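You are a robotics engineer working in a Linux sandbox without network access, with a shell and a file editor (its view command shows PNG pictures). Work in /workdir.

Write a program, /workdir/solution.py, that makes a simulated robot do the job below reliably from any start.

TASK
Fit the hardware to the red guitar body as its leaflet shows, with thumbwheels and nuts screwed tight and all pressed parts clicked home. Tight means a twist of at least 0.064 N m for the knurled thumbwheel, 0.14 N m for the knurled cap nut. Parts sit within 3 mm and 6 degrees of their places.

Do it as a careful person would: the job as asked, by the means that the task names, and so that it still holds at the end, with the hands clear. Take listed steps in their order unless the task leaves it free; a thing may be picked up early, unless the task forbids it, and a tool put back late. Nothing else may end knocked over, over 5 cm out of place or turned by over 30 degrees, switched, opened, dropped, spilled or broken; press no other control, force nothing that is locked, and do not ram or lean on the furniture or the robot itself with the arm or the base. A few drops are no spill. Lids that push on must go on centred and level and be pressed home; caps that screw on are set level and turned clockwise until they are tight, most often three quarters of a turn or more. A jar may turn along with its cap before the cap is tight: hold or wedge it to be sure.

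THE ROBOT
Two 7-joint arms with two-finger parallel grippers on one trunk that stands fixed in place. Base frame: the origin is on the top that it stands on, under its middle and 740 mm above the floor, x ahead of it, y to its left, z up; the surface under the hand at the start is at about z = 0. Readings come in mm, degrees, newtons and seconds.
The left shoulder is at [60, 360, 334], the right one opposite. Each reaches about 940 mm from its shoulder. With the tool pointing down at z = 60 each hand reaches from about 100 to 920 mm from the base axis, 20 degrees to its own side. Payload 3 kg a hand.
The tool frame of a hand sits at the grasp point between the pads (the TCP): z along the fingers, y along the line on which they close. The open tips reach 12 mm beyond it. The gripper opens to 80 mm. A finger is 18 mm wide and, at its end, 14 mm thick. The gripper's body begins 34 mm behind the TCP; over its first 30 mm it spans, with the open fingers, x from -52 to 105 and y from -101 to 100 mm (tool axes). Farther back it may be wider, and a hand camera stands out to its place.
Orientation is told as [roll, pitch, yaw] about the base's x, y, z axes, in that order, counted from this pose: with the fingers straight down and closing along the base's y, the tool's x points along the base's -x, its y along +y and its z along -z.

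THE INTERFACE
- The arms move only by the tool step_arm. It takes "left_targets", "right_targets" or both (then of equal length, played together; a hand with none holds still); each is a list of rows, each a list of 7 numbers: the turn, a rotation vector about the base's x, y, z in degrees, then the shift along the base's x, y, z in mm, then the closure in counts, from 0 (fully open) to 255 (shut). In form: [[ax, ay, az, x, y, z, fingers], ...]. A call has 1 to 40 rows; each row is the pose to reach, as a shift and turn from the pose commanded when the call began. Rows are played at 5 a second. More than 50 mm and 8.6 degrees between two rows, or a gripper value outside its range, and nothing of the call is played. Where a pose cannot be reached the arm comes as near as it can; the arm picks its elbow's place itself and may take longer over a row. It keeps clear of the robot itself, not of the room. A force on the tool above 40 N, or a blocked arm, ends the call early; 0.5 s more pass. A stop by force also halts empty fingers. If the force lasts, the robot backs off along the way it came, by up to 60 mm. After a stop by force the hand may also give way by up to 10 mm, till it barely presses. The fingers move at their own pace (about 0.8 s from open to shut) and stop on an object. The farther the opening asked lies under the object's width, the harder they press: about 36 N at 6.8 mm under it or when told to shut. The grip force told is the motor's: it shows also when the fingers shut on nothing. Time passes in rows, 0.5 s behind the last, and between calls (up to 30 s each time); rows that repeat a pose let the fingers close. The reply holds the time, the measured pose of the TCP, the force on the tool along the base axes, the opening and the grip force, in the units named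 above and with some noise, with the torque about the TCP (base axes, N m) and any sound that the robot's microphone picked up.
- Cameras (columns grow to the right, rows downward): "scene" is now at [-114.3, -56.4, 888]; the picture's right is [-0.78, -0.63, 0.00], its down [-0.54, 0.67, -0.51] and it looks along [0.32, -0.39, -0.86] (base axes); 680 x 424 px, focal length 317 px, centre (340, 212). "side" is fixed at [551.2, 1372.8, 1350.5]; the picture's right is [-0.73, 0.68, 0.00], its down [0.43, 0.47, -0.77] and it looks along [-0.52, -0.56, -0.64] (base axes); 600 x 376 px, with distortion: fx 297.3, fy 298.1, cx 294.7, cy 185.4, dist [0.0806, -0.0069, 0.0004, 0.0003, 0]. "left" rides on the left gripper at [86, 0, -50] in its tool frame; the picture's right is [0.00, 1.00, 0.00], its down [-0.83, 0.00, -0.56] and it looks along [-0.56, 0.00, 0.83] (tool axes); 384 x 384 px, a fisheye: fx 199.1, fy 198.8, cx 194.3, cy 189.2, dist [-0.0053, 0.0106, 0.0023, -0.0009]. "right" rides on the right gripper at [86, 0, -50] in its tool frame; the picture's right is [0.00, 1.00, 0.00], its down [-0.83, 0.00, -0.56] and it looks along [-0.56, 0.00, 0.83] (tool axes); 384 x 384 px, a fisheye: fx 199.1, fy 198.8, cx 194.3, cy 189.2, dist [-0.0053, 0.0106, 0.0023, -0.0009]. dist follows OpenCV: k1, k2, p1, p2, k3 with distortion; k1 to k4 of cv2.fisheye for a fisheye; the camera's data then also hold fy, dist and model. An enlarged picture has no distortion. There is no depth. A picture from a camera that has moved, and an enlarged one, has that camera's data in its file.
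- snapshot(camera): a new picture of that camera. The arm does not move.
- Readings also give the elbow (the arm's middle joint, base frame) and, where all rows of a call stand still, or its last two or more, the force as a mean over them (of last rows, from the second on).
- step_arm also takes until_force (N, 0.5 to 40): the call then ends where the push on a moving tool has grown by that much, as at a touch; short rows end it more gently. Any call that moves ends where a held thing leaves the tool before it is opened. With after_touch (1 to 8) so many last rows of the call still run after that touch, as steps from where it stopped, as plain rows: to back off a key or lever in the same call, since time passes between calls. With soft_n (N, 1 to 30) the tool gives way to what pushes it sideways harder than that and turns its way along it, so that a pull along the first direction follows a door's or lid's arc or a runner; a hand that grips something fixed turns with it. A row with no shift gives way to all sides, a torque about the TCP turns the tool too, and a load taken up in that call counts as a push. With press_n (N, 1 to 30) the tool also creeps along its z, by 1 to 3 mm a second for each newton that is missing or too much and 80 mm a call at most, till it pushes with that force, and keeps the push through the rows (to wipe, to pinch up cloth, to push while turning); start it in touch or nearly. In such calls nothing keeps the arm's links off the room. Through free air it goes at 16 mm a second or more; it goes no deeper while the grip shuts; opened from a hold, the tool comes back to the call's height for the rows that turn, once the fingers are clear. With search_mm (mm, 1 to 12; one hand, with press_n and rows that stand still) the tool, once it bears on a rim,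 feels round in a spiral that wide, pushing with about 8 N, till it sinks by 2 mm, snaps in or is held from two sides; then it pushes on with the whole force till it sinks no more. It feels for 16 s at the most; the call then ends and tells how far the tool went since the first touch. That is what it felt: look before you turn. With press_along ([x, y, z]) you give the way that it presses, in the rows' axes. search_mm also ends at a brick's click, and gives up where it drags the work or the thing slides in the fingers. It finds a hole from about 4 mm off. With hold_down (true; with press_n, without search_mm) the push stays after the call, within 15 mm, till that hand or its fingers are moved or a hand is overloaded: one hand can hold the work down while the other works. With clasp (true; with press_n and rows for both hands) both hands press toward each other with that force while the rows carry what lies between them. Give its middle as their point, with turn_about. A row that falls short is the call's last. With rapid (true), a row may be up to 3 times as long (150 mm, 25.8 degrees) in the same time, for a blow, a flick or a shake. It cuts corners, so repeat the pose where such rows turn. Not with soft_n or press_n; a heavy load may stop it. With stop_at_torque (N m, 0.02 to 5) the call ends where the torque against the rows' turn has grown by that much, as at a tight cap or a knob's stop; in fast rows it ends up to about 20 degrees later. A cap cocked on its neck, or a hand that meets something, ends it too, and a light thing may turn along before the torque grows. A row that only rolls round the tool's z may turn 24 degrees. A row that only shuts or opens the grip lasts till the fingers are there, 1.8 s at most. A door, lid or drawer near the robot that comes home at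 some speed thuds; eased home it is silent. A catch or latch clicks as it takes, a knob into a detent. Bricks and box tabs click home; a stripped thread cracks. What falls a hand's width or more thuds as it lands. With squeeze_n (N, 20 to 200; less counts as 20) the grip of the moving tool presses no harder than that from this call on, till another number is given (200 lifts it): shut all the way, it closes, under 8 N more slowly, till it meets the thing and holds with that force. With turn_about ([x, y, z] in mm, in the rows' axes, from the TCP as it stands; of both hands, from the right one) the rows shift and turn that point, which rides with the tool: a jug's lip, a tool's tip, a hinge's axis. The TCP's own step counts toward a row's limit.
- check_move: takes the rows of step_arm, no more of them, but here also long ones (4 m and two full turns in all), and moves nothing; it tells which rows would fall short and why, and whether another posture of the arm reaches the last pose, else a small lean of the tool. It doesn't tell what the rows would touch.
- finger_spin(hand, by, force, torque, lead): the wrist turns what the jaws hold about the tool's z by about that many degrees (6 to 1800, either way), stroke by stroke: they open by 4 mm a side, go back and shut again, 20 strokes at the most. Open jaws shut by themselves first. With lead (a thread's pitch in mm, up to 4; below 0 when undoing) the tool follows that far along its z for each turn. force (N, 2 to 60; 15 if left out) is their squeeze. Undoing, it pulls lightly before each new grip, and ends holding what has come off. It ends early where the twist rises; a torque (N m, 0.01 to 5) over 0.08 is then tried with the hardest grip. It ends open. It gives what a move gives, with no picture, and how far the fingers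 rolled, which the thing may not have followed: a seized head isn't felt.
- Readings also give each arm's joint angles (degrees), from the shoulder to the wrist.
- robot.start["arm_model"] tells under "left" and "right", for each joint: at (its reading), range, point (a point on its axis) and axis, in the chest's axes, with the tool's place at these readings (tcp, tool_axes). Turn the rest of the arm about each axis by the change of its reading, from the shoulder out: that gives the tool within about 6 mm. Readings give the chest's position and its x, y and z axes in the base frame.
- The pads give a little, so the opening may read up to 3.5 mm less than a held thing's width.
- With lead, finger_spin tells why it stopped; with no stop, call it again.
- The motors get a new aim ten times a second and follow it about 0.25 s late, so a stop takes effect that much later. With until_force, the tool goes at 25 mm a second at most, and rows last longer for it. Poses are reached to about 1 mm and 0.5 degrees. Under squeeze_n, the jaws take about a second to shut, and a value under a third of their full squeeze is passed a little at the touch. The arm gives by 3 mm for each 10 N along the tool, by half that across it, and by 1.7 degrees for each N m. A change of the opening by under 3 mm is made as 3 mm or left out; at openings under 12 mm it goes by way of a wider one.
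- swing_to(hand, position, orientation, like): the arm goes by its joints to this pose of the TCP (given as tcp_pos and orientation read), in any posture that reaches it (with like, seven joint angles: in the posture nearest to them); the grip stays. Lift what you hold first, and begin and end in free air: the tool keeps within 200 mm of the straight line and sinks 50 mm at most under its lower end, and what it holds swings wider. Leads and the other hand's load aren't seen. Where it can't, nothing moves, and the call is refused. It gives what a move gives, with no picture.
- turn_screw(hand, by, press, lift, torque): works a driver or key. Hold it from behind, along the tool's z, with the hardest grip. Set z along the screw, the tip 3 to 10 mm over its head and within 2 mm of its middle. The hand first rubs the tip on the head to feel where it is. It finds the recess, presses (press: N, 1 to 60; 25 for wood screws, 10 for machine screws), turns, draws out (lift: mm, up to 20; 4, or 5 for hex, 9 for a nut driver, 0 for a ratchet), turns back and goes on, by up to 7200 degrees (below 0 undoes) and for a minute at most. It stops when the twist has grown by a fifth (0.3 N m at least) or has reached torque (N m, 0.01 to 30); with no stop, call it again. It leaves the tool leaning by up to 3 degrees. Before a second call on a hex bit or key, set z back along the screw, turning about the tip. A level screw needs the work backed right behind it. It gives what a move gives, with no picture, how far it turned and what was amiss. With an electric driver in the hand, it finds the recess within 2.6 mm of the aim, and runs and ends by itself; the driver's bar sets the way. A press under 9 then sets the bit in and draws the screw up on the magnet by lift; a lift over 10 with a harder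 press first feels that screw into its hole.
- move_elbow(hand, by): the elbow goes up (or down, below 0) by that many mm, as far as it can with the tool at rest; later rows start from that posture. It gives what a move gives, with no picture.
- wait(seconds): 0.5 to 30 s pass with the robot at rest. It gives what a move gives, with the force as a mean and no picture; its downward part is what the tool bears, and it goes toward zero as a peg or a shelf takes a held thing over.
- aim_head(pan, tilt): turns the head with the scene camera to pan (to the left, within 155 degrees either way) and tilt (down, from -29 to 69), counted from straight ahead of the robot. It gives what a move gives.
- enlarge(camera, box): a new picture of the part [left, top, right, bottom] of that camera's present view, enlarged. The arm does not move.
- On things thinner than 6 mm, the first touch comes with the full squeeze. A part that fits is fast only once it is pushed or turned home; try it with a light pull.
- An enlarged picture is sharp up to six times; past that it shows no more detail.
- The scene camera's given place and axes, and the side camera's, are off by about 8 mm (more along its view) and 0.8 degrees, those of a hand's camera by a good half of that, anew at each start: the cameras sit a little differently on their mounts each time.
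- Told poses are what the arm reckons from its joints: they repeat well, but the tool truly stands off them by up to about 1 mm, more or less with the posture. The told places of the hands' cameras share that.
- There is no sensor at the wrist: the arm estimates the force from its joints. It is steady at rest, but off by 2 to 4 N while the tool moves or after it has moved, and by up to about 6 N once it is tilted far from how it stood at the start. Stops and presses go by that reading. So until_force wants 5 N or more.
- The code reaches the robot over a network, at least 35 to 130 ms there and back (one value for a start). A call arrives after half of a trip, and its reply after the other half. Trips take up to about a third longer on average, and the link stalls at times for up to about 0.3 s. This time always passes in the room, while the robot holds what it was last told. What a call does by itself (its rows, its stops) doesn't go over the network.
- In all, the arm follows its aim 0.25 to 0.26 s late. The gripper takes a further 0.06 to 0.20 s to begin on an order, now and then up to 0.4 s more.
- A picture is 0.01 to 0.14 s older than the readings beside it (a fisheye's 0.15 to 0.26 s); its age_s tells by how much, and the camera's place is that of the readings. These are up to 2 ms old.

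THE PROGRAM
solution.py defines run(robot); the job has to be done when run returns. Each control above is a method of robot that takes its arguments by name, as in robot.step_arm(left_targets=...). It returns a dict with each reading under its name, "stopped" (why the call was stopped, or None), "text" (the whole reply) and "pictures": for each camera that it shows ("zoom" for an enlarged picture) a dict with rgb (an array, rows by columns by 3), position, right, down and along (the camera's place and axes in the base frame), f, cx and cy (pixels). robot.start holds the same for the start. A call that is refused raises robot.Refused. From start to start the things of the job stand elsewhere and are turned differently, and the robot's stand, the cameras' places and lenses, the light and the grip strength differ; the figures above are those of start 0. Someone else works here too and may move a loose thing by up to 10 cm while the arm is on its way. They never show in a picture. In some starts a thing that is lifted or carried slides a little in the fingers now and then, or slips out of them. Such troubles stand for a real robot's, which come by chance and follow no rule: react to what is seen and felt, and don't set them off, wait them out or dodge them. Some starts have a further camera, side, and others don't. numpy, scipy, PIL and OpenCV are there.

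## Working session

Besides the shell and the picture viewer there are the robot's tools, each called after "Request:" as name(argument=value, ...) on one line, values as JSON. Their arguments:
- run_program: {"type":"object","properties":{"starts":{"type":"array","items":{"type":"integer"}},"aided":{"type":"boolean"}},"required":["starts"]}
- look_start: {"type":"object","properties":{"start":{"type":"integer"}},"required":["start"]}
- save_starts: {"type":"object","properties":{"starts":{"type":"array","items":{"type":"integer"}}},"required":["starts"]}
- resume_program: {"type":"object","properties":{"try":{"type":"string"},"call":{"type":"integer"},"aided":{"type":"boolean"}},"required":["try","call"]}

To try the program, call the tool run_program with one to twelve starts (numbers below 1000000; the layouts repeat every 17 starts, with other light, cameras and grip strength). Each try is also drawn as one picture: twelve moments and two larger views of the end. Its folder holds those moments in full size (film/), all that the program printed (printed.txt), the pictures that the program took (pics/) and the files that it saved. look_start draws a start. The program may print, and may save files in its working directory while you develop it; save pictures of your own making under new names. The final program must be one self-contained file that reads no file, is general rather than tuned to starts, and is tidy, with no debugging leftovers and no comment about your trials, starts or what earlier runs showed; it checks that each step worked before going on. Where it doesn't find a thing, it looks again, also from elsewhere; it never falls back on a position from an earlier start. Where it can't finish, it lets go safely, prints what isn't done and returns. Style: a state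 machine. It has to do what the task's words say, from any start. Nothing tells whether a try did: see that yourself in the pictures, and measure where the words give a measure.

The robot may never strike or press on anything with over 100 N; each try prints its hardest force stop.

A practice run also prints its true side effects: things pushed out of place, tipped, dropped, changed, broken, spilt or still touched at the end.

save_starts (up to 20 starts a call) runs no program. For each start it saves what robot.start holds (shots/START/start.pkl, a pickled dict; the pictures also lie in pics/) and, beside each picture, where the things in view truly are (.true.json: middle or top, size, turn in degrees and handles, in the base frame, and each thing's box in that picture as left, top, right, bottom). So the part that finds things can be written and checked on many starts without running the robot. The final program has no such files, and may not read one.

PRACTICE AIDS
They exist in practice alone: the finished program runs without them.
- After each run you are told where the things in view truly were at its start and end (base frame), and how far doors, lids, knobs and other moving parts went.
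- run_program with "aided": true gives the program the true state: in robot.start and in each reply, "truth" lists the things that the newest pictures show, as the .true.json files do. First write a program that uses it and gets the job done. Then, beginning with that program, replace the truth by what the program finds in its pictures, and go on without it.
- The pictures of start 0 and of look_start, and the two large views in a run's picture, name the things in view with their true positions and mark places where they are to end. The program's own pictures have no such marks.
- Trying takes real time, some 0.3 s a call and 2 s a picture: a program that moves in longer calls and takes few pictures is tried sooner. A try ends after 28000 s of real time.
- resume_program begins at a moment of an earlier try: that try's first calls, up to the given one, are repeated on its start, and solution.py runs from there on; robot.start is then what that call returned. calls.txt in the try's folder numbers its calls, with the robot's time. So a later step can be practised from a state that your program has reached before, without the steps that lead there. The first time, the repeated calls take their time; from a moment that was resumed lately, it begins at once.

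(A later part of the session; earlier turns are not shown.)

```bash
cd /workdir; cat src/40_view.py src/50_arm.py
```

```text
# ---------------------------------------------------------------------------------- seeing

CAMERA = np.array([[0, -0.8269, -0.5623, 86.2], [1, 0, 0, 0], [0, -0.5623, 0.8269, -50.85], [0, 0, 0, 1]])


class View:
    """An undistorted picture of a hand camera. `error` holds that camera's mounting error and tilt."""

    def __init__(self, picture, error, gap):
        self.rgb, self.f = picture["rgb"], picture["f"]
        self.centre = np.array([picture["cx"], picture["cy"]])
        self.told = np.eye(4)
        self.told[:3] = np.transpose([picture[key] for key in ("right", "down", "along", "position")])
        self.told[:3, :3] = Rotation.from_matrix(self.told[:3, :3]).as_matrix()
        self.correct(error)
        self.open = np.ones(self.rgb.shape[:2], np.uint8)
        for low, high in hand_boxes(gap)[np.r_[:2, -6:0]]:
            skin = carry(self.tool, box_skin(low - 0.7, high + 0.7, 30))
            ahead = skin[(skin - self.eye) @ self.camera[:3, 2] > 5]
            cv2.fillConvexPoly(self.open, cv2.convexHull(np.round(self.project(ahead)).astype(np.int32)), 0)
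        self.open[:3] = self.open[-3:] = self.open[:, :3] = self.open[:, -3:] = 0

    def correct(self, error):
        level = self.told.copy()
        level[:3, :3] = twist((0, 0, 0, *error[6:]))[:3, :3] @ level[:3, :3]
        self.camera, self.tool = level @ twist(error[:6]), level @ inverse(CAMERA)
        self.eye = self.camera[:3, 3]

    def project(self, points):
        local = (points - self.eye) @ self.camera[:3, :3]
        return self.f * local[..., :2] / np.maximum(local[..., 2:], 1e-3) + self.centre

    def shows(self, points):
        """Whether points lie in the picture, and not behind the camera's own hand."""
        return self.sample(self.open, points)[..., 0] > 0

    def scale(self, point):
        """Pixels for each mm at a point."""
        return self.f / np.linalg.norm(point - self.eye)

    @cached_property
    def tones(self):
        """The picture on a scale on which equal contrasts are equal steps, in light and in shadow."""
        return cv2.GaussianBlur(np.log(self.rgb.astype(np.float32) + 12), (0, 0), 1.0)

    @cached_property
    def grain(self):
        return edge_field(self.tones, 2.5)

    def slide(self, point, z):
        """Moves a point along its line of sight to the height z."""
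        return self.eye + (point - self.eye) * (z - self.eye[2]) / (point[2] - self.eye[2])

    def sample(self, image, points):
        return pick(image, self.project(points))

    def find_edges(self, image, points, tangents, reach, rising=False):
        """Searches across model edges for the image's edges: their pixels, normals and strengths."""
        pixels = self.project(points)
        along = unit(self.project(points + 0.1 * tangents) - pixels)
        across = np.c_[-along[:, 1], along[:, 0]]
        reach = max(2.5, reach * self.scale(points.mean(0)))
        steps = np.arange(-np.ceil(reach) - 1, np.ceil(reach) + 1.1, 0.5)
        lines = pixels[:, None] + steps[:, None] * across[:, None]
        profile = sum(pick(image, lines + side * along[:, None]) for side in (-1.5, 0, 1.5)) / 3
        slope, steps = profile[:, 4:] - profile[:, :-4], steps[2:-2]
        slope = slope[..., 0] if rising else np.linalg.norm(slope, axis=2)
        peaks = (slope[:, 1:-1] >= slope[:, :-2]) & (slope[:, 1:-1] > slope[:, 2:])
        best = 1 + np.argmax(peaks * slope[:, 1:-1] * np.exp(-0.5 * (steps[1:-1] / reach) ** 2), 1)
        before, peak, after = (slope[np.arange(len(best)), best + k] for k in (-1, 0, 1))
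        shift = steps[best] + np.clip(0.25 * (before - after) / np.minimum(before - 2 * peak + after, -1e-6), -0.5, 0.5)
        return pixels + shift[:, None] * across, across, peak * peaks.any(1) * self.shows(points)


def pick(image, pixels):
    """The image's values at these pixels, with the channels last."""
    grid = np.clip(pixels, -10, 5000).astype(np.float32).reshape(len(pixels), -1, 2)
    values = cv2.remap(image, grid[..., 0], grid[..., 1], cv2.INTER_LINEAR, borderMode=cv2.BORDER_REPLICATE)
    return values.reshape(*pixels.shape[:-1], -1)


def edge_field(tones, blur):
    """Two channels that hold each edge's direction as a doubled angle, with a length of about 1 on a clear edge."""
    gx, gy = (cv2.Sobel(tones, cv2.CV_32F, *order, scale=1 / 8) for order in ((1, 0), (0, 1)))
    xx, yy, xy = dot(gx, gx), dot(gy, gy), dot(gx, gy)
    energy = 0.5 * (xx + yy) + cv2.GaussianBlur(xx + yy, (0, 0), blur) * 0.7 + 0.0004
    return np.dstack([xx - yy, 2 * xy]) / energy[..., None]


def ground_grid(centre, half, cell, z):
    """A square of level points round a centre; rows run along x, columns along y."""
    steps = np.arange(-half, half + cell / 2, cell)
    return np.stack(np.meshgrid(centre[0] + steps, centre[1] + steps, [z], indexing="ij"), -1)[:, :, 0]


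def redness(rgb):
    """A channel in which the lacquer stands out, whatever white glare lies on it."""
    return cv2.GaussianBlur(rgb.astype(np.float32) @ np.float32([1, -2, 1]), (0, 0), 1.0)


def spot_guitar(view):
    """The guitar's rough pose from its red top with the cavities in it, or None."""
    grid = ground_grid(view.slide(view.eye + view.camera[:3, 2], GUITAR_TOP), 520, 2, GUITAR_TOP)
    red = view.sample(redness(view.rgb) / (view.rgb.mean(2, dtype=np.float32) + 10), grid)[..., 0]
    red = (np.clip(red * 4, -1, 1) * view.shows(grid)).astype(np.float32)
    patch = ground_grid((0, 0), 240, 2, 0)
    best, found = 0.55, None
    for yaw in range(-20, 21, 2):
        body = np.zeros(patch.shape[:2], np.uint8)
        corners = carry(pose(yaw=yaw), at_height(GUITAR_OUTLINE, 0))[:, 1::-1]
        cv2.fillPoly(body, [np.round(corners / 2 + 120).astype(np.int32)], 1)
        local = carry(pose(yaw=-yaw), patch)
        top = body * np.all([cavity.distance(local) > 0 for cavity in GUITAR_CAVITIES], 0)
        template = ((2.0 * top - 1) * cv2.dilate(body, np.ones((15, 15)))).astype(np.float32)
        match = cv2.filter2D(red, -1, template, borderType=cv2.BORDER_CONSTANT) / np.abs(template).sum()
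        if match.max() > best:
            best, found = match.max(), pose(*grid[np.unravel_index(match.argmax(), match.shape)], yaw=yaw)
    return found


def fit_guitar(views, guitar, error, guitar_known=False):
    """Fits a camera's error, and the guitar's pose unless it is known, to the rims of the cavities."""
    points, normals = (np.vstack(part) for part in zip(*(cavity.outline(3) for cavity in GUITAR_CAVITIES)))
    points, tangents = at_height(points, 0), at_height(normals[:, ::-1] * (-1, 1), 0)
    images = [redness(view.rgb) for view in views]
    spread = np.r_[[8] * 3, [1] * 3, 0.05, 0.05, 0.01, [0.01 if guitar_known else 100] * 3]

    def placed(values):
        for view in views:
            view.correct(values[:9])
        return guitar @ pose(*values[9:11], yaw=values[11])

    def misses(values):
        rim = carry(placed(values), points)
        return np.concatenate([dot(view.project(rim) - pixels, across)[strength > 6]
                               for view, (pixels, across, strength) in zip(views, seen)] + [values / spread])

    values = np.r_[error, 0, 0, 0]
    for reach in (10, 8, 5, 3, 1.5, 0.8, 0.8):
        T = placed(values)
        seen = [view.find_edges(image, carry(T, points), tangents @ T[:3, :3].T, reach, rising=True)
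                for view, image in zip(views, images)]
        result = least_squares(misses, values, loss="cauchy", f_scale=max(0.5, reach / 2))
        values = result.x
    shown = sum(view.shows(carry(T, points)).sum() for view in views)
    return placed(values), values[:9], (np.abs(result.fun[:-12]) < 1).sum() / max(shown, 100)


def edge_match(view, poses, points, tangents):
    """How well a picture's edges follow a shape's edges, for each of a stack of poses."""
    placed = carry(poses, points)
    pixels = view.project(placed)
    along = unit(view.project(carry(poses, points + 0.1 * tangents)) - pixels)
    doubled = np.stack([along[..., 1] ** 2 - along[..., 0] ** 2, -2 * along[..., 0] * along[..., 1]], -1)
    shown = pick(view.open, pixels)[..., 0]
    return (dot(pick(view.grain, pixels), doubled) * shown).sum(1) / np.maximum(shown.sum(1), 0.3 * len(points))


def offsets(**ranges):
    """A stack of small poses: a grid over the named coordinates."""
    return np.array([pose(**dict(zip(ranges, values))) for values in itertools.product(*ranges.values())])


def best_pose(views, shape, poses):
    """Of a stack of poses, the one that suits the pictures best."""
    middle = inverse(poses[len(poses) // 2])
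    return poses[np.argmax(sum(edge_match(view, poses, *shape.edges(carry(middle, view.eye))) for view in views))]


def fit_shape(views, shape, start, frame, spread, reaches=(1.2, 0.7, 0.4)):
    """Refines a shape's pose on the pictures' edges. `spread` is the expected shift and turn in the axes of `frame`."""
    spread, values = np.maximum(spread, 1e-3), np.zeros(6)

    def placed(values):
        return frame @ twist(values) @ inverse(frame) @ start

    def misses(values):
        T = placed(values)
        return np.concatenate([dot(view.project(carry(T, points)) - pixels, across) / view.scale(T[:3, 3]) * weight
                               for view, points, pixels, across, weight in seen] + [0.5 * values / spread])

    for reach in reaches:
        T, seen = placed(values), []
        for view in views:
            points, tangents = shape.edges(carry(inverse(T), view.eye))
            pixels, across, strength = view.find_edges(view.tones, carry(T, points), tangents @ T[:3, :3].T, reach)
            seen.append((view, points, pixels, across, np.sqrt(np.clip(strength / 0.25 - 0.15, 0, 1))))
        values = least_squares(misses, values, loss="cauchy", f_scale=reach / 2, x_scale=spread, max_nfev=12).x
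    return placed(values)


def agreement(view, shape, T):
    return edge_match(view, T[None], *shape.edges(carry(inverse(T), view.eye)))[0]


# ---------------------------------------------------------------------------------- the arms

class Arm:
    """Plans and makes the moves of one arm, and takes the pictures of its camera."""

    TRAVEL_FLOOR = 88        # all that travels stays above the guitar and what is fitted to it
    JOINT_COST = np.array([1, 1, 1, 1, 0.7, 0.5, 0.25])

    def __init__(self, robot, side, room):
        self.robot, self.side, self.room = robot, side, room
        self.kinematics = Kinematics(robot.start, side)
        self.foot = self.kinematics.shoulder[:2, 3]
        room.arm_feet.append(self.foot)
        self.lens = robot.start["pictures"][side]
        self.reply = robot.start
        self.error = np.zeros(9)
        self.calibrated = False
        self.other = None
        self.closure = 0
        self.settled = True
        self.refused = []
        self.load = np.zeros((0, 3))
        self.skin = np.vstack([box_skin(low, high, 30) for low, high in hand_boxes(80)[1:8]])
        self.random = np.random.default_rng(0)

    def read(self, name):
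        return self.reply[f"{self.side}_{name}"]

    @property
    def tool(self):
        roll, pitch, yaw = self.read("orientation")
        return pose(*self.read("tcp_pos"), yaw=yaw, pitch=pitch, roll=roll) @ FINGERS_DOWN

    @property
    def joints(self):
        return np.array(self.read("joint angles"), float)

    # -- planning

    def bulk(self):
        """Centres and radii of balls that cover the arm and its hand as they stand."""
        frames = self.kinematics.frames(self.joints)
        hand = carry(frames[0, -1], np.array([(0, -60, -60), (0, 60, -60), (60, 0, -55), (0, 0, -30)]))
        return np.r_[self.kinematics.balls(frames)[0], hand], np.r_[self.kinematics.BALLS[:, 4], [62] * 4]

    def clearance(self, q, travelling=True):
        """How far the arm keeps from the room, the other arm and itself, for each row of joint angles."""
        frames = self.kinematics.frames(q)
        balls, link, radius = self.kinematics.balls(frames), *self.kinematics.BALLS[:, [0, 4]].T
        hand = carry(frames[:, -1], np.r_[self.skin, self.load])
        points = np.concatenate([balls[:, link > 1], hand], 1)
        radii = np.r_[radius[link > 1], np.zeros(hand.shape[1])]
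        outer = np.r_[link[link > 1] > 5, np.ones(hand.shape[1], bool)]
        others, other_radii = self.other.bulk()
        links = radii > 0
        free = [(self.room.distance(points) - radii - np.where(outer, 3, 10) * links)[:, links | travelling].min(1),
                (points[..., 2] - radii - self.TRAVEL_FLOOR)[:, ~outer | travelling].min(1),
                ball_gap(points, radii, others[None], other_radii) - 25,
                ball_gap(points[:, outer], radii[outer], balls[:, link < 3], radius[link < 3]),
                ball_gap(balls[:, link == 5], radius[link == 5], balls[:, link < 3], radius[link < 3]) - 20]
        free += [np.linalg.norm((np.atleast_2d(q) - bad) * self.JOINT_COST, axis=1) - 8 for bad in self.refused]
        return np.min(free, 0)

    def plan(self, first, *onward):
        """The best posture at `first` from which the tool can go on through the other poses, and its cost."""
        q = postures = self.kinematics.postures(first, 3)
        if not len(q):
            return None, np.inf
        free, slack = self.clearance(q), self.kinematics.room_to_limits(q)
        for T in onward:
            good = free > 3
            if not good.any():
                return None, np.inf
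            postures, free, slack = postures[good], free[good], slack[good]
            q, reached = self.kinematics.follow(q[good], T)
            free = np.minimum(free, np.where(reached, self.clearance(q, travelling=False), -1))
            slack = np.minimum(slack, self.kinematics.room_to_limits(q))
        cost = (0.3 * np.linalg.norm((postures - self.joints) * self.JOINT_COST, axis=1)
                + 0.4 * np.abs(postures[:, [0, 2, 4]]).sum(1)
                + 8 * np.maximum(0, 12 - slack) + 2 * np.maximum(0, 30 - free))
        cost[(free <= 3) | (slack <= 2)] = np.inf
        return (postures[cost.argmin()], cost.min()) if np.isfinite(cost.min()) else (None, np.inf)

    def passable(self, a, b):
        """Whether the joints can go straight from a to b; ends that lie close to something may be left."""
        share = np.linspace(0, 1, 3 + int(np.abs((b - a) * self.JOINT_COST).max() / 2))[:, None]
        free = self.clearance(a + share * (b - a))
        return (free >= np.minimum(8, min(free[0], free[-1]) - 1)).all()

    def route(self, goal):
        """Postures that lead to the goal: a tree is grown from each end until the two meet."""
        trees = [[[self.joints]], [[goal]]]
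        low, high = self.kinematics.low + 6, self.kinematics.high - 6
        meeting = [trees[0][0], trees[1][0]]
        for attempt in range(4000):
            if meeting and self.passable(meeting[0][-1], meeting[1][-1]):
                return self.shorten(meeting[0] + meeting[1][::-1])
            share = self.random.random()
            aim = self.joints + share * (goal - self.joints) + self.random.normal(0, min(90, 12 + attempt / 3), 7)
            aim, meeting = np.clip(aim, low, high), None
            branch = self.nearest(trees[attempt % 2], aim)
            step = aim - branch[-1]
            new = branch[-1] + step * min(1, 45 / np.linalg.norm(step * self.JOINT_COST))
            if self.clearance(new)[0] > 8 and self.passable(branch[-1], new):
                trees[attempt % 2].append(branch + [new])
                meeting = [self.nearest(tree, new) for tree in trees]
        raise Setback(f"the {self.side} arm finds no way")

    def nearest(self, tree, q):
        return tree[np.linalg.norm((np.array([branch[-1] for branch in tree]) - q) * self.JOINT_COST, axis=1).argmin()]

    def shorten(self, path):
        short = [path[0]]
        while len(path) > 1:
            far = next(k for k in range(len(path) - 1, 0, -1) if k == 1 or self.passable(path[0], path[k]))
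            path = path[far:]
            short.append(path[0])
        return short

    # -- moving

    def call(self, name, **arguments):
        try:
            self.reply = getattr(self.robot, name)(**arguments)
        except self.robot.Refused as refusal:
            raise Setback(f"{name} was refused: {refusal}")
        self.settled = name == "wait"
        return self.reply["stopped"]

    def settle(self):
        if not self.settled:
            self.call("wait", seconds=0.5)

    def swing(self, q):
        """One stage of a journey; False if the robot will not take that posture."""
        T = self.kinematics.frames(q)[0, -1] @ FINGERS_DOWN
        angles = Rotation.from_matrix(T[:3, :3]).as_euler("xyz", degrees=True)
        try:
            stopped = self.call("swing_to", hand=self.side, position=T[:3, 3].tolist(), orientation=angles.tolist(),
                                like=q.tolist())
        except Setback:
            self.refused.append(q)
            return False
        if stopped:
            raise Setback(f"the swing was stopped: {stopped}")
        return np.abs(self.joints - q).max() < 30

    def travel(self, goal):
        """Swings to a posture through free air, in stages short enough to stay on the checked path."""
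        for _ in range(6):
            if self.clearance(goal)[0] < 0:
                break
            path, stages = self.route(goal), []
            for a, b in zip(path, path[1:]):
                stages += list(np.linspace(a, b, 2 + int(np.abs((b - a) * self.JOINT_COST).max() / 45))[1:])
            if all(self.swing(q) for q in stages):
                return self.settle()
        raise Setback(f"the {self.side} arm cannot swing there")

    def rows(self, target, pace, start=None):
        start = self.tool if start is None else start
        step = np.r_[turn_between(start, target), target[:3, 3] - start[:3, 3]]
        count = int(np.ceil(max(np.linalg.norm(step[3:]) / pace, np.linalg.norm(step[:3]) / 7, 1)))
        return [[*(step * k / count).tolist(), self.closure] for k in range(1, count + 1)]

    def play(self, rows, **options):
        return self.call("step_arm", **{f"{self.side}_targets": rows}, **options)

    def move(self, target, pace=30, **options):
        """Moves the tool in a straight line at `pace` mm a row; returns why it stopped, if it did."""
        while True:
            rows = self.rows(target, pace)
            stopped = self.play(rows[:40], **options)
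            if stopped or len(rows) <= 40:
                return stopped

    def ease(self, target, pace=30):
        """Moves the tool to a pose and takes up what the motors fall short by."""
        self.settle()
        for _ in range(4):
            if self.move(target, pace):
                raise Setback(f"the move was stopped: {self.reply['stopped']}")
            self.settle()
            if apart(self.tool, target) < 0.2 and np.linalg.norm(turn_between(self.tool, target)) < 0.2:
                break

    def set_gap(self, gap):
        self.closure = int(np.clip(round(255 * (1 - gap / 80)), 0, 255))
        self.play([[0, 0, 0, 0, 0, 0, self.closure]])

    # -- looking

    def look(self, point, half):
        """A picture that reaches about `half` mm round a point."""
        self.settle()
        local = carry(inverse(self.tool @ CAMERA @ twist(self.error[:6])), np.array(point, float))
        corners = (local[:2] + half * np.linalg.norm(local) / local[2] * np.array([(-1, -1), (-1, 1), (1, -1), (1, 1)]))
        off_axis = np.linalg.norm(corners, axis=1, keepdims=True)
        pixels = self.lens["f"] * unit(corners) * np.arctan2(off_axis, local[2]) + (self.lens["cx"], self.lens["cy"])
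        size = self.lens["rgb"].shape[0]
        side = int(np.clip(np.ptp(pixels, axis=0).mean(), size / 6, size))
        left, top = np.clip(np.round(pixels.mean(0) - side / 2), 0, size - side).astype(int).tolist()
        reply = self.robot.enlarge(camera=self.side, box=[left, top, left + side, top + side])
        return View(reply["pictures"]["zoom"], self.error, self.read("finger_gap"))

    def in_sight(self, q, point):
        """Whether the camera sees a point past the room and both arms."""
        frames = self.kinematics.frames(q)
        eye = (frames[0, -1] @ CAMERA)[:3, 3]
        ray = (eye + np.linspace(0.1, 0.9, 17)[:, None] * (point - eye))[None]
        own = self.kinematics.BALLS[:, 0] < 5
        others, radii = self.other.bulk()
        return min(self.room.distance(ray).min() + 10, ball_gap(ray, np.zeros(17), others[None], radii)[0],
                   ball_gap(ray, np.zeros(17), self.kinematics.balls(frames)[:, own], self.kinematics.BALLS[own, 4])[0]) > 0

    def face(self, point, distance, yaws=range(-135, 181, 45), slants=(0, 15, 30, 45), wish=None):
        """Takes the camera to where it looks down on a point, as steeply as it can; False if it cannot."""
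        point, best, chosen = np.array(point, float), np.inf, None
        for slant in slants:
            for yaw, bearing in itertools.product(yaws, range(0, 360, 45) if slant else [0]):
                if 4 * slant >= best:
                    break
                ray = pose(yaw=bearing, pitch=slant)[:3, 2]
                aim = twist((0, 0, 0, *(slant * np.cross(UP, ray) / max(np.hypot(*ray[:2]), 1e-9))))
                camera = aim @ pose(yaw=yaw, pitch=24) @ FINGERS_DOWN @ CAMERA
                camera[:3, 3] = point + distance * ray
                q, cost = self.plan(camera @ inverse(CAMERA))
                cost += 4 * slant
                if cost < best and self.in_sight(q, point):
                    best, chosen = cost, q
        if chosen is not None:
            self.travel(chosen)
        return chosen is not None


def ball_gap(points, radii, centres, centre_radii):
    """The least gap between two sets of balls, for each row."""
    square = dot(points, points)[:, :, None] + dot(centres, centres)[:, None] - 2 * points @ np.swapaxes(centres, 1, 2)
    return (np.sqrt(np.maximum(square, 0)) - radii[:, None] - centre_radii).min((1, 2))
```

```bash
cd /workdir; cat src/60_grasp.py dev/common.py dev/exp.py dev/tap.py dev/build.py dev/lg.sh
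```

```text
# ---------------------------------------------------------------------------------- choosing grasps

HOVER = 140      # the height of the TCP at which journeys begin and end


@dataclass
class Grasp:
    """A way to take a part, or with `push` a way to nudge it: the tool's pose in the part's frame, and its opening.

    Only a `square` grasp serves to fit the part. The arm and its posture are filled in once it is chosen.
    """
    grip: Grip
    tool: np.ndarray
    gap: float
    cost: float
    square: bool = False
    push: np.ndarray = None
    arm: Arm = None
    posture: np.ndarray = None


def way_in(tool):
    """The poses from the end of a journey straight down to the tool's pose."""
    return [raised(tool, max(HOVER - tool[2, 3], 45)), raised(tool, 35), tool]


def crowding(clearance):
    return np.where(clearance > 0.5, 8, 60) * np.maximum(0, 6 - clearance) ** 2


def make_grasp(grip, turn, skew=0.0, pitch=0.0, shift=0.0, rise=0.0):
    """The grasp at a grip, with the hand turned, skewed, pitched, shifted along its pads and raised."""
    tips = grip.tips + rise * grip.spare + 4 * np.cos(np.radians(pitch)) + 9 * abs(np.sin(np.radians(pitch)))
    tool = pose(grip.x, grip.y, tips, yaw=grip.yaw + turn + skew) @ pose(x=shift, pitch=pitch) @ pose(z=8) @ FINGERS_DOWN
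    span = (grip.width + 18 * abs(np.sin(np.radians(skew)))) / np.cos(np.radians(skew))
    cost = 3 * abs(grip.x) + 0.15 * pitch ** 2 + 0.2 * skew ** 2 + 2 * shift ** 2 + 60 * rise ** 2
    return Grasp(grip, tool, np.clip(span + 7, 14, 80), cost, grip.fit and not (skew or pitch or shift or rise))


def make_nudge(part, bearing, length, face, skew, pitch, roll, rise):
    """A push with the shut fingertips, which meet the part with one of their four faces."""
    way = pose(yaw=bearing)[:3, 0]
    tool = pose(yaw=bearing + 90 * round(face) + skew, pitch=pitch, roll=roll) @ FINGERS_DOWN
    fingers = carry(tool, box_skin(np.array((-9, -14.5, -2)), np.array((9, 14.5, 12)), 30))
    rim = part.kind.shape.outlines[0][1]
    tool[:3, 3] = ((rim @ way[:2]).min() - (fingers @ way).max() - 3) * way + (1.5 + rise - fingers[:, 2].min()) * UP
    cost = 0.1 * (pitch ** 2 + roll ** 2) + 0.25 * skew ** 2 + 10 * rise + length
    return Grasp(None, tool, 0, cost, push=(length + 3) * way)


def weigh(grasps, part, relief):
    """Adds to each grasp's cost for how narrowly the hand passes its surroundings; returns the clearances."""
    gaps, clearance = np.ceil([grasp.gap for grasp in grasps]), np.zeros(len(grasps))
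    tools = part.pose @ np.array([grasp.tool for grasp in grasps])
    for gap in np.unique(gaps):
        clearance[gaps == gap] = relief.clearance(tools[gaps == gap], gap)
    for grasp, extra in zip(grasps, crowding(clearance)):
        grasp.cost += extra
    return clearance


def square_grasps(part, relief):
    """All grasps with the fingers straight down that have room."""
    turns = range(0, 360, 180 if part.kind.symmetry else 10)
    grasps = [make_grasp(grip, turn) for grip in part.kind.grips for turn in turns]
    return [grasp for grasp, clearance in zip(grasps, weigh(grasps, part, relief)) if clearance > 1]


def breed(first, spread, make, rate, random):
    """Draws values about the first ones, then again and again about the best so far; returns what had room."""
    means, made, drawn, clearances = first, [], [], []
    for narrowing in (1, 0.3, 0.12, 0.05):
        values = means + narrowing * spread * random.normal(size=means.shape)
        batch = [make(*row) for row in values]
        clearances += list(rate(batch))
        made, drawn = made + batch, drawn + list(values)
        means = np.array([drawn[k] for k in np.argsort([grasp.cost for grasp in made])[:20]] * 15)
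    return [grasp for grasp, clearance in zip(made, clearances) if clearance > 0.5]


def slanted_grasps(part, relief, random):
    """Grasps for a tight place."""
    kind = part.kind

    def make(index, turn, *rest):
        return make_grasp(kind.grips[int(index)], turn, *np.clip(rest, (-40, -45, -6, 0), (40, 45, 6, 1)))

    first = np.array([(k % len(kind.grips), 180 * random.integers(2), 0, 0, 0, 0.2) for k in range(900)])
    spread = np.array([0, 180 * (not kind.symmetry), 20 * (kind.radius > 2 * kind.grips[0].width), 20, 4, 0.5])
    return breed(first, spread, make, lambda batch: weigh(batch, part, relief), random)


def nudges(part, relief, random):
    """Pushes along a free way that end where the part is easier to take."""
    rim, ways = at_height(part.kind.shape.outlines[0][1], 2), {}
    for bearing, length in itertools.product(range(0, 360, 15), (20, 40, 70)):
        steps = [part.pose @ pose(yaw=bearing) @ pose(x=x) @ pose(yaw=-bearing) for x in np.linspace(0, length, 9)]
        free = relief.distance(carry(np.array(steps), rim)).min(1)
        if free[1:].min() > min(free[0] - 0.5, 3):
            grasps = [make_grasp(grip, turn) for grip in part.kind.grips
                      for turn in range(0, 180, 180 if part.kind.symmetry else 20)]
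            ways[bearing, length] = min(crowding(weigh(grasps, replace(part, pose=steps[-1]), relief).max() - 3), 400)

    def make(bearing, length, face, *rest):
        nudge = make_nudge(part, bearing, length, face, *np.clip(rest, (-25, -35, -25, 0), (25, 35, 25, lift)))
        nudge.cost += ways[bearing, length]
        return nudge

    def rate(batch):
        tools = [[part.pose @ pose(*share * nudge.push) @ nudge.tool for nudge in batch] for share in (0, 0.33, 0.67, 1)]
        clearance = np.min([relief.clearance(np.array(stage), 0) for stage in tools], 0)
        for nudge, extra in zip(batch, crowding(clearance)):
            nudge.cost += extra
        return clearance

    lift = max(0, part.kind.shape.blocks[0].top - 6)
    first = np.array([(*way, random.integers(4), 0, 0, 0, 0) for way in ways for _ in range(900 // len(ways))])
    return breed(first, np.array([0, 0, 0, 15, 15, 12, 0.6 * lift]), make, rate, random) if ways else []


def cheapest(arm, options, tries=120):
    """Of (cost, tool pose, item) options, the one that the arm does best: its whole cost, posture and item."""
    best, tried = (np.inf, None, None), []
    for cost, tool, item in sorted(options, key=lambda option: option[0]):
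        if cost + 40 > best[0] or len(tried) > tries:
            break
        if any(np.abs(tool - other)[:3, :3].max() < 0.15 and apart(tool, other) < 8 for other in tried):
            continue
        posture, effort = arm.plan(*way_in(tool))
        tried.append(tool)
        if cost + effort < best[0]:
            best = cost + effort, posture, item
    return best


def choose_grasp(arms, room, part, random):
    """The best grasp for fitting the part; failing a good one, a grasp or a nudge that gets it to a better place."""
    relief, best = Relief(room, part.pose[:3, 3], part), None
    square = square_grasps(part, relief)
    slanted, pushes = (cache(partial(draw, part, relief, random)) for draw in (slanted_grasps, nudges))
    choices = ((0, arms[0], lambda: [grasp for grasp in square if grasp.square]), (250, arms[0], lambda: square),
               (250, arms[0], slanted), (400, arms[1], lambda: square + slanted()),
               (400, arms[0], pushes), (550, arms[1], pushes))
    for surcharge, arm, grasps in choices:
        if best and best.cost < surcharge + 100:
            break
        cost, posture, grasp = cheapest(arm, [(grasp.cost, part.pose @ grasp.tool, grasp) for grasp in grasps()])
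        if grasp and (best is None or cost + surcharge < best.cost):
            best = replace(grasp, cost=cost + surcharge, arm=arm, posture=posture, square=not surcharge)
    return best
import sys,time; sys.path.insert(0,'/workdir/dev')
from sol import *
from tap import Tap
np.set_printoptions(suppress=True,linewidth=200,precision=2)
def begin(robot):
    r=Tap(robot); room=Room(); R=Arm(r,'right',room); L=Arm(r,'left',room); R.other=L; L.other=R
    T=L.tool; T[0,3]=min(T[0,3],400); T[2,3]=420; L.move(T)
    L.travel(L.plan(pose(220,660,400,yaw=60)@FINGERS_DOWN)[0])
    R.travel(R.plan(pose(400,-300,380,pitch=24)@FINGERS_DOWN)[0])
    r.tag='home'; v=R.look((380,-300,50),450); G=spot_guitar(v)
    G,e,sc=fit_guitar([v],G,R.error,False); room.guitar=G; print('rough',G[:3,3],heading(G),sc)
    views=[v]; r.tag='cal'
    for x,y,z,yaw,pitch in ((0,0,220,0,10),(0,30,140,-80,0),(0,-60,140,80,0),(0,0,200,150,10),(0,0,200,-150,10),(0,60,110,0,0),(-20,-60,110,0,0)):
        q,c=R.plan(G@pose(x,y,z,yaw=yaw,pitch=pitch)@FINGERS_DOWN)
        if q is None: print('no',x,y,yaw); continue
        R.travel(q); views.append(R.look(carry(G,np.array([-10,y,0.])),z*.8))
    G,R.error,sc=fit_guitar(views,G,R.error); room.guitar=G
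    print('guitar',G[:3,3],round(heading(G),2),R.error,round(sc,2))
    return r,room,R,L,G
# first mechanics experiments
from common import *
import os,re,pickle
from pfit import draw
N=int(re.search(r'start(\d+)',os.getcwd()).group(1))
KN={'gold pickup':(GOLD_PICKUP,90),'black pickup':(BLACK_PICKUP,90),'preamp battery':(BATTERY,0),'guitar bridge':(BRIDGE,90),'gold tailpiece':(TAILPIECE,90),'white pickguard':(PICKGUARD,180),'four-pot control panel':(PANEL,0),'toggle switch':(SWITCH,0),'orange switch cap':(SWITCH_CAP,0),'gold output jack':(JACK,0),'knurled thumbwheel':(THUMBWHEEL,0),'knurled cap nut':(CAP_NUT,0),'black control knob':(KNOB,0),'cream pickup ring':(RING,90)}
def true_parts(n):
    return [Part(KN[t['name']][0],pose(*t['centre'][:2],t['foot_top_z'][0],yaw=(t['yaw']+KN[t['name']][1]) if KN[t['name']][0].symmetry else 0)) for t in pickle.load(open('/workdir/dev/truth.pkl','rb'))[n%17]['things'] if t['name'] in KN]
cnt=[0]
def shot(v,S,T,name):
    cnt[0]+=1; cv2.imwrite('o%03d_%s.png'%(cnt[0],name.replace(' ','')),draw(v,S,T))
def vec(T): return np.r_[T[:3,3],Rotation.from_matrix(T[:3,:3]).as_rotvec(degrees=True)]
def tell(R,what,extra=''):
    r=R.reply; txt=[l for l in r['text'].split('\n') if not re.match(r'(left|right)[_ ]|chest|clock|head pan|stops so far',l)]
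    print('  ',what,'tcp',R.tool[:3,3],'F',np.array(R.read('ft_force')),'gap',R.read('finger_gap'),'grip',R.read('grip_force'),extra,'|',re.sub(r'; the commanded.*| \(right hand\)','',' / '.join(txt))[:200])
def pick_up(R,room,part,dx=0):
    k=part.kind; print('PICK',k.name,part.pose[:3,3])
    g=choose_grasp((R,R.other),room,part,R.random); assert g.square; print('   grasp',g.grip,round(g.cost))
    R.travel(g.posture); views=[]
    for h in (None,28):
        if h: R.set_gap(g.gap); R.move(raised(part.pose@g.tool,h))
        v=R.look(carry(part.pose,np.array([0,0,k.height/2])),k.radius+10); views.append(v); r=np.arange(-4,4.1,.8); T=part.pose
        if not h: T=best_pose([v],k.shape,T@offsets(x=r,y=r,yaw=np.arange(-3,3.1,1) if k.symmetry else [0]))
        T=fit_shape(views,k.shape,T,T,(2,2,.7 if h else 0,0,0,3 if k.symmetry else 0)); print('   seen',vec(inverse(part.pose)@T),round(agreement(v,k.shape,T),2)); part.pose=T
    shot(v,k.shape,T,k.name+'_pre')
    T=T.copy(); T[2,3]=round(k.rest)
    R.move(T@g.tool@pose(x=dx),pace=10,until_force=10); R.settle(); tell(R,'down',vec(inverse(T@g.tool)@R.tool))
    held=inverse(R.tool)@part.pose; off=inverse(g.tool)@inverse(held); 
    if k.symmetry: held=pose(yaw=heading(off))@held
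    held[1,3]+=(inverse(g.tool)[1,3]-held[1,3]) if abs(g.tool[1,1])>.5 or not k.symmetry else -held[1,3]
    R.set_gap(0); tell(R,'shut')
    R.move(raised(R.tool,140-R.tool[2,3])); tell(R,'up')
    return inspect(R,k,held),g
def inspect(R,k,held):
    v=R.look(carry(R.tool@held,np.array([0,0,k.height/2])),k.radius+6); T=v.tool@held
    T=fit_shape([v],k.shape,T,v.tool,(1,.4,.5,.5,2,1 if k.symmetry else 0),(2,1.2,.7,.4)); new=inverse(v.tool)@T
    print('   in hand',vec(new@inverse(held)),new[:3,3],round(agreement(v,k.shape,T),2)); shot(v,k.shape,T,k.name+'_held')
    return new
def sight(R,room,seat,k=None,held=None):
    G=room.guitar; v=R.look(carry(G@seat,np.zeros(3)),75)
    A=Assembly([(Shape(GUITAR_FIXTURES.blocks[:-4],GUITAR_CAVITIES),np.eye(4))]+[(p.kind.shape,inverse(G)@p.pose) for p in room.parts if p.fitted],[(k.shape,inverse(G)@v.tool@held)] if k else [])
    T=fit_shape([v],A,G,G@seat,(1,1,.7,.1,.1,.2)); print('   guitar',vec(inverse(G@seat)@T@seat),round(agreement(v,A,T),2)); shot(v,A,T,'guitar')
    return T
def bring(R,room,part,held,g,seat,entry):
    k=part.kind; G=room.guitar; S=[seat@pose(yaw=t) for t in k.turns(15)]
    tools=np.array([G@s@inverse(held) for s in S]); tools[:,2,3]=np.maximum(tools[:,2,3],50+13.5)
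    cl=Relief(room,(G@seat)[:3,3],part).clearance(tools,g.grip.width+4)
    for _ in range(4):
        c,q,i=cheapest(R,[(float(crowding(c)),T,i) for i,(c,T) in enumerate(zip(cl,tools))]); print('   seat',c,i,cl[i],q)
        try: R.travel(q); break
        except Setback as e: print(e)
    else: raise Setback('no')
    seat=S[i]; R.ease(raised(G@seat@inverse(held),entry-seat[2,3]+12))
    held=inspect(R,k,held); L=sight(R,room,seat,k,held)
    W=L@seat@inverse(held); R.ease(raised(W,entry-seat[2,3]+3),pace=10)
    return W,held,seat
def rel(R,W): return 'rel %s'%(R.tool[:3,3]-W[:3,3])
def still(R,n=5,**o): return R.play([[0,0,0,0,0,0,R.closure]]*n,**o)
def seen_on(R,room,part,seat):
    k=part.kind; R.move(raised(R.tool,35)); R.set_gap(70); L=sight(R,room,seat); T=L@seat
    v=R.look(carry(T,np.array([0,0,k.height/2])),k.radius+10); A=Assembly([(k.shape,seat)],[])
    T=best_pose([v],k.shape,T@offsets(z=np.arange(-8,8.1,.5))); T=fit_shape([v],k.shape,T,T,(.3,.3,3,1,1,1 if k.symmetry else 0)); shot(v,k.shape,T,k.name+'_on')
    print('   ON',vec(inverse(L@seat)@T),round(agreement(v,k.shape,T),2)); part.pose=room.guitar@seat; part.fitted=True
    R.move(raised(R.tool,150-R.tool[2,3]))
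# wraps the robot: logs calls, keeps every picture with the truth beside it
import pickle,time,re,numpy as np
def short(v):
    if isinstance(v,list) and v and isinstance(v[0],list): return '%dx%s'%(len(v),np.round(v[-1],1).tolist())
    return str(np.round(v,1).tolist()) if isinstance(v,(list,float)) else str(v)
class Tap:
    def __init__(s,robot,keep=True):
        s.r=robot; s.start=robot.start; s.Refused=robot.Refused; s.log=[]; s.tag=''; s.last=robot.start; s.f=open('tap.txt','w',buffering=1); s.n=0; s.keep=keep
    def __getattr__(s,name):
        f=getattr(s.r,name)
        def call(**k):
            a=' '.join('%s=%s'%(x.replace('_targets',''),short(y)) for x,y in k.items() if x not in('position','orientation','hand'))
            side=k.get('hand') or k.get('camera') or ('left' if 'left_targets' in k else 'right')
            try: r=f(**k)
            except s.r.Refused as e: s.f.write('   REFUSED %s %s: %s\n'%(name,a,e)); raise
            s.n+=1
            if 'clock' in r and 'right_tcp_pos' in r:
                s.last=r; txt=' / '.join(l for l in r['text'].split('\n') if not re.match(r'(left|right)[_ ]|chest|clock|head pan|stops so far',l))
                s.f.write('%d %.0fs %s %s -> %s F%s gap%s q%s %s\n'%(s.n,r['clock'],name,a,r[side+'_tcp_pos'],r[side+'_ft_force'],r[side+'_finger_gap'],np.round(r[side+'_joint angles']).astype(int).tolist(),re.sub(r'; the commanded.*| \((right|left) hand\)','',txt)[:240]))
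            else: s.f.write('%d %s %s %s\n'%(s.n,name,a,r['text'][:300].replace('\n',' / ') if name=='check_move' else ''))
            if name in('enlarge','snapshot') and s.keep:
                s.log.append(dict(tag=s.tag,side=k['camera'],pic=list(r['pictures'].values())[0],truth=r.get('truth'),st={a:b for a,b in s.last.items() if a not in('pictures','arm_model','truth')}))
            return r
        return call
    def save(s,**extra): pickle.dump(dict(log=s.log,**extra),open('D.pkl','wb'))
import glob
open('/workdir/dev/sol.py','w').write(''.join(open(f).read() for f in sorted(glob.glob('/workdir/src/*.py'))))
#!/bin/bash
grep -v "^rough\|^no \|^    [a-zA-Z~^ ]\|^  File\|   seen\|   up \|   grasp" runs/$1/log.txt | sed 's/the force on the tool changed by as much as was asked/touch/; s/ grip [0-9.]*//; s/the force on the tool passed its limit/LIMIT/; s/(the readings.*//' | cut -c1-${2:-200}
```

```bash
cd /workdir; cat solution.py; cat dev/dat.py dev/fake.py dev/truthparts.py dev/t6.py; ls runs; ls runs/020*|head -30
```

```text
import sys,traceback; sys.path.insert(0,'/workdir/dev')
from exp import *
def run(robot):
    so=sys.stdout; sys.stdout=open('log.txt','w',buffering=1)
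    try: go(robot)
    except Exception: traceback.print_exc(file=sys.stdout)
    sys.stdout=so
def go(robot):
    r,room,R,L,G=begin(robot); room.parts=true_parts(N)
    def get(k): return min([p for p in room.parts if p.kind is k and not p.fitted],key=lambda p:(lambda g:g.cost if g else 1e9)(choose_grasp((R,L),room,p,R.random)))
    def fit(k,seat,entry,mode,dx=0,spots=((0,0),)):
        p=get(k); held,g=pick_up(R,room,p,dx); W,held,seat=bring(R,room,p,held,g,seat,entry)
        low=max(-3,50.7+12-W[2,3])
        R.move(raised(W,low),pace=1.5,until_force=9); tell(R,'in',rel(R,W))
        if R.tool[2,3]-W[2,3]>entry-seat[2,3]-2.5:
            still(R,press_n=12,search_mm=4); tell(R,'search',rel(R,W))
        if mode=='press':
            for f in (10,20): still(R,8,press_n=f); tell(R,'press%d'%f,rel(R,W))
        if mode=='hard':
            for f in (15,30,30): still(R,8,press_n=f); tell(R,'press%d'%f,rel(R,W))
            R.move(raised(R.tool,8),pace=1); tell(R,'pull',rel(R,W)); still(R,8,press_n=30); tell(R,'press',rel(R,W))
        if mode=='screw':
            R.set_gap(g.grip.width+8); C=R.tool.copy(); C[:2,3]=(W@held)[:2,3]; R.ease(C); tell(R,'centred',rel(R,W))
            for j in range(3):
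                R.call('finger_spin',hand='right',by=1800,lead=1.0,torque=.09 if k is THUMBWHEEL else .18,force=20); tell(R,'spin',rel(R,W)); print(R.read('orientation'),R.read('wrist_torque'),R.reply['clock'])
                R.closure=int(255*(1-R.read('finger_gap')/80))
                if R.reply['stopped']: break
        else: R.set_gap(max(12.5,g.grip.width+4)); tell(R,'open')
        if mode=='push':
            R.move(raised(R.tool,20))
            for x,y,yaw,gap in spots:
                R.set_gap(gap)
                P=W@held@pose(x,y,k.height+12,yaw=yaw)@FINGERS_DOWN
                if P[:3,0]@R.tool[:3,0]<-.1 : P=P@pose(yaw=180)
                if abs(P[:3,0]@R.tool[:3,0])<.5 and R.kinematics.room_to_limits(R.kinematics.follow([R.joints],P,12)[0])[0]<5: P=P@pose(yaw=180)
                R.move(raised(P,max(10,R.tool[2,3]-P[2,3]))); R.ease(raised(P,7))
                R.move(raised(P,-4),pace=1.5,until_force=9); tell(R,'touch',rel(R,P))
                for f in (15,30): still(R,10,press_n=f); tell(R,'push%d'%f,rel(R,P))
                R.move(raised(R.tool,28))
        seen_on(R,room,p,seat)
    if N%17==13:
        fit(BATTERY,pose(-78,78,-14,yaw=-90),0,'push',spots=((0,0,0,0),)); fit(PICKGUARD,pose(-78.3,79.4,5,yaw=90.55),10,'push',spots=((0,-13,90,74),(40.5,-13,0,8),(-40.5,-13,0,8)))
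    if N%17==9:
        fit(BLACK_PICKUP,pose(0,0,-11),0,'lie'); fit(RING,pose(0,0,0),8.6,'push',spots=((0,0,90,76),)); fit(PICKGUARD,pose(-78.3,79.4,5,yaw=90.55),10,'hard')
    if N%17==5:
        fit(PANEL,pose(-92,-66,-12,yaw=90),0,'hard'); fit(KNOB,pose(-92,-47,4.7),17.5,'hard'); fit(KNOB,pose(-92,-85,4.7),17.5,'press',1.5)
    if N%17==3:
        fit(THUMBWHEEL,pose(-37,-44,3.2),21,'screw',1.5); fit(PANEL,pose(-92,-66,-12,yaw=90),0,'hard'); fit(KNOB,pose(-92,-9,4.7),17.5,'hard')
import sys,pickle,glob; sys.path.insert(0,'/workdir/dev')
from sol import *
from mont import mont
np.set_printoptions(suppress=True,linewidth=200,precision=2)
def load(run):
    D=pickle.load(open(f'/workdir/runs/{run}/D.pkl','rb'))
    for d in D['log']: d['v']=View(d['pic'],D['error'],d['st'][d['side']+'_finger_gap'])
    return D
def bgr(a,g=1): return (255*(np.clip(a,0,255)[...,::-1]/255.)**g).astype(np.uint8).copy()
# kinematic stand-in for planning tests
import pickle,numpy as np
from sol import *
class Fake:
    class Refused(Exception): pass
    def __init__(s,n):
        s.start=pickle.load(open(f'/workdir/shots/{n}/start.pkl','rb')); s.st=dict(s.start); s.n=0
    def swing_to(s,hand,position,orientation,like):
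        s.st=dict(s.st); s.st[hand+'_tcp_pos']=position; s.st[hand+'_orientation']=orientation; s.st[hand+'_joint angles']=like; s.n+=1
        return s.st
def arms(r):
    room=Room(); R=Arm(r,'right',room); L=Arm(r,'left',room); R.other=L; L.other=R
    return room,R,L
from sol import *
import pickle
KN={'gold pickup':(GOLD_PICKUP,90),'black pickup':(BLACK_PICKUP,90),'preamp battery':(BATTERY,0),'guitar bridge':(BRIDGE,90),'gold tailpiece':(TAILPIECE,90),'white pickguard':(PICKGUARD,180),'four-pot control panel':(PANEL,0),'toggle switch':(SWITCH,0),'orange switch cap':(SWITCH_CAP,0),'gold output jack':(JACK,0),'knurled thumbwheel':(THUMBWHEEL,0),'knurled cap nut':(CAP_NUT,0),'black control knob':(KNOB,0),'cream pickup ring':(RING,90)}
TRUTH=pickle.load(open('/workdir/dev/truth.pkl','rb'))
def as_parts(things):
    return [Part(KN[t['name']][0],pose(*t['centre'][:2],t['foot_top_z'][0],yaw=(t['yaw']+KN[t['name']][1]) if KN[t['name']][0].symmetry else 0)) for t in things if t['name'] in KN]
def true_parts(n): return as_parts(TRUTH[n%17]['things'])
import sys,time; sys.path.insert(0,"/workdir/dev")
from dat import *
from fake import *
from truthparts import *
np.set_printoptions(precision=0)
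for n in map(int,sys.argv[1:]):
    if TRUTH[n] is None: continue
    r=Fake(n); room,R,L=arms(r); room.guitar=TRUTH[n]['G']; room.parts=true_parts(n); rng=np.random.default_rng(0); t0=time.time()
    def put(A,T): q=A.plan(T@FINGERS_DOWN)[0]; A.swing(q)
    put(L,pose(220,660,400,yaw=60)); put(R,pose(330,-400,720)); out=[]
    for p in room.parts:
        g=choose_grasp((R,L),room,p,rng); nm=p.kind.name.split()[-1]; xy='(%d,%d)'%tuple(p.pose[:2,3])
        if g is None: out.append('NONE %s %s'%(nm,xy))
        elif not g.square or g.cost>300: out.append('%s%s %s%s c%d t%d cl%.1f'%(nm,xy,g.arm.side[0],'' if g.square else '-push%d'%np.linalg.norm(g.push) if g.push is not None else '-relay',g.cost,180-lean(g.tool),Relief(room,p.pose[:3,3],p).clearance((p.pose@g.tool)[None],g.gap)[0]))
    print(n,'%.0fs'%(time.time()-t0),'; '.join(out),flush=True)
002_start1
003_start0
004_start2
005_start2
006_start2
007_start2
009_start2
010_start2
011_start2
012_start2
013_start0
013_start1
013_start2
013_start3
014_start10
014_start11
014_start12
014_start13
014_start14
014_start15
014_start4
014_start5
014_start6
014_start7
014_start8
014_start9
015_start3
016_start0
016_start14
016_start15
016_start24
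016_start32
016_start7
017_start2
017_start5
017_start6
018_start13
018_start15
018_start3
018_start5
018_start7
018_start9
019_start0
019_start1
019_start13
020_start13
020_start3
020_start5
020_start9
runs/020_start13:
calls.txt
film
film.png
log.txt
o001_battery_pre.png
o002_battery_held.png
o003_battery_held.png
o004_guitar.png
o005_guitar.png
o006_battery_on.png
o007_pickguard_pre.png
o008_pickguard_held.png
o009_pickguard_held.png
o010_guitar.png
o011_guitar.png
o012_pickguard_on.png
pics
printed.txt
solution.py
tap.txt

runs/020_start3:
calls.txt
film
film.png
log.txt
o001_thumbwheel_pre.png
o002_thumbwheel_held.png
o003_thumbwheel_held.png
```

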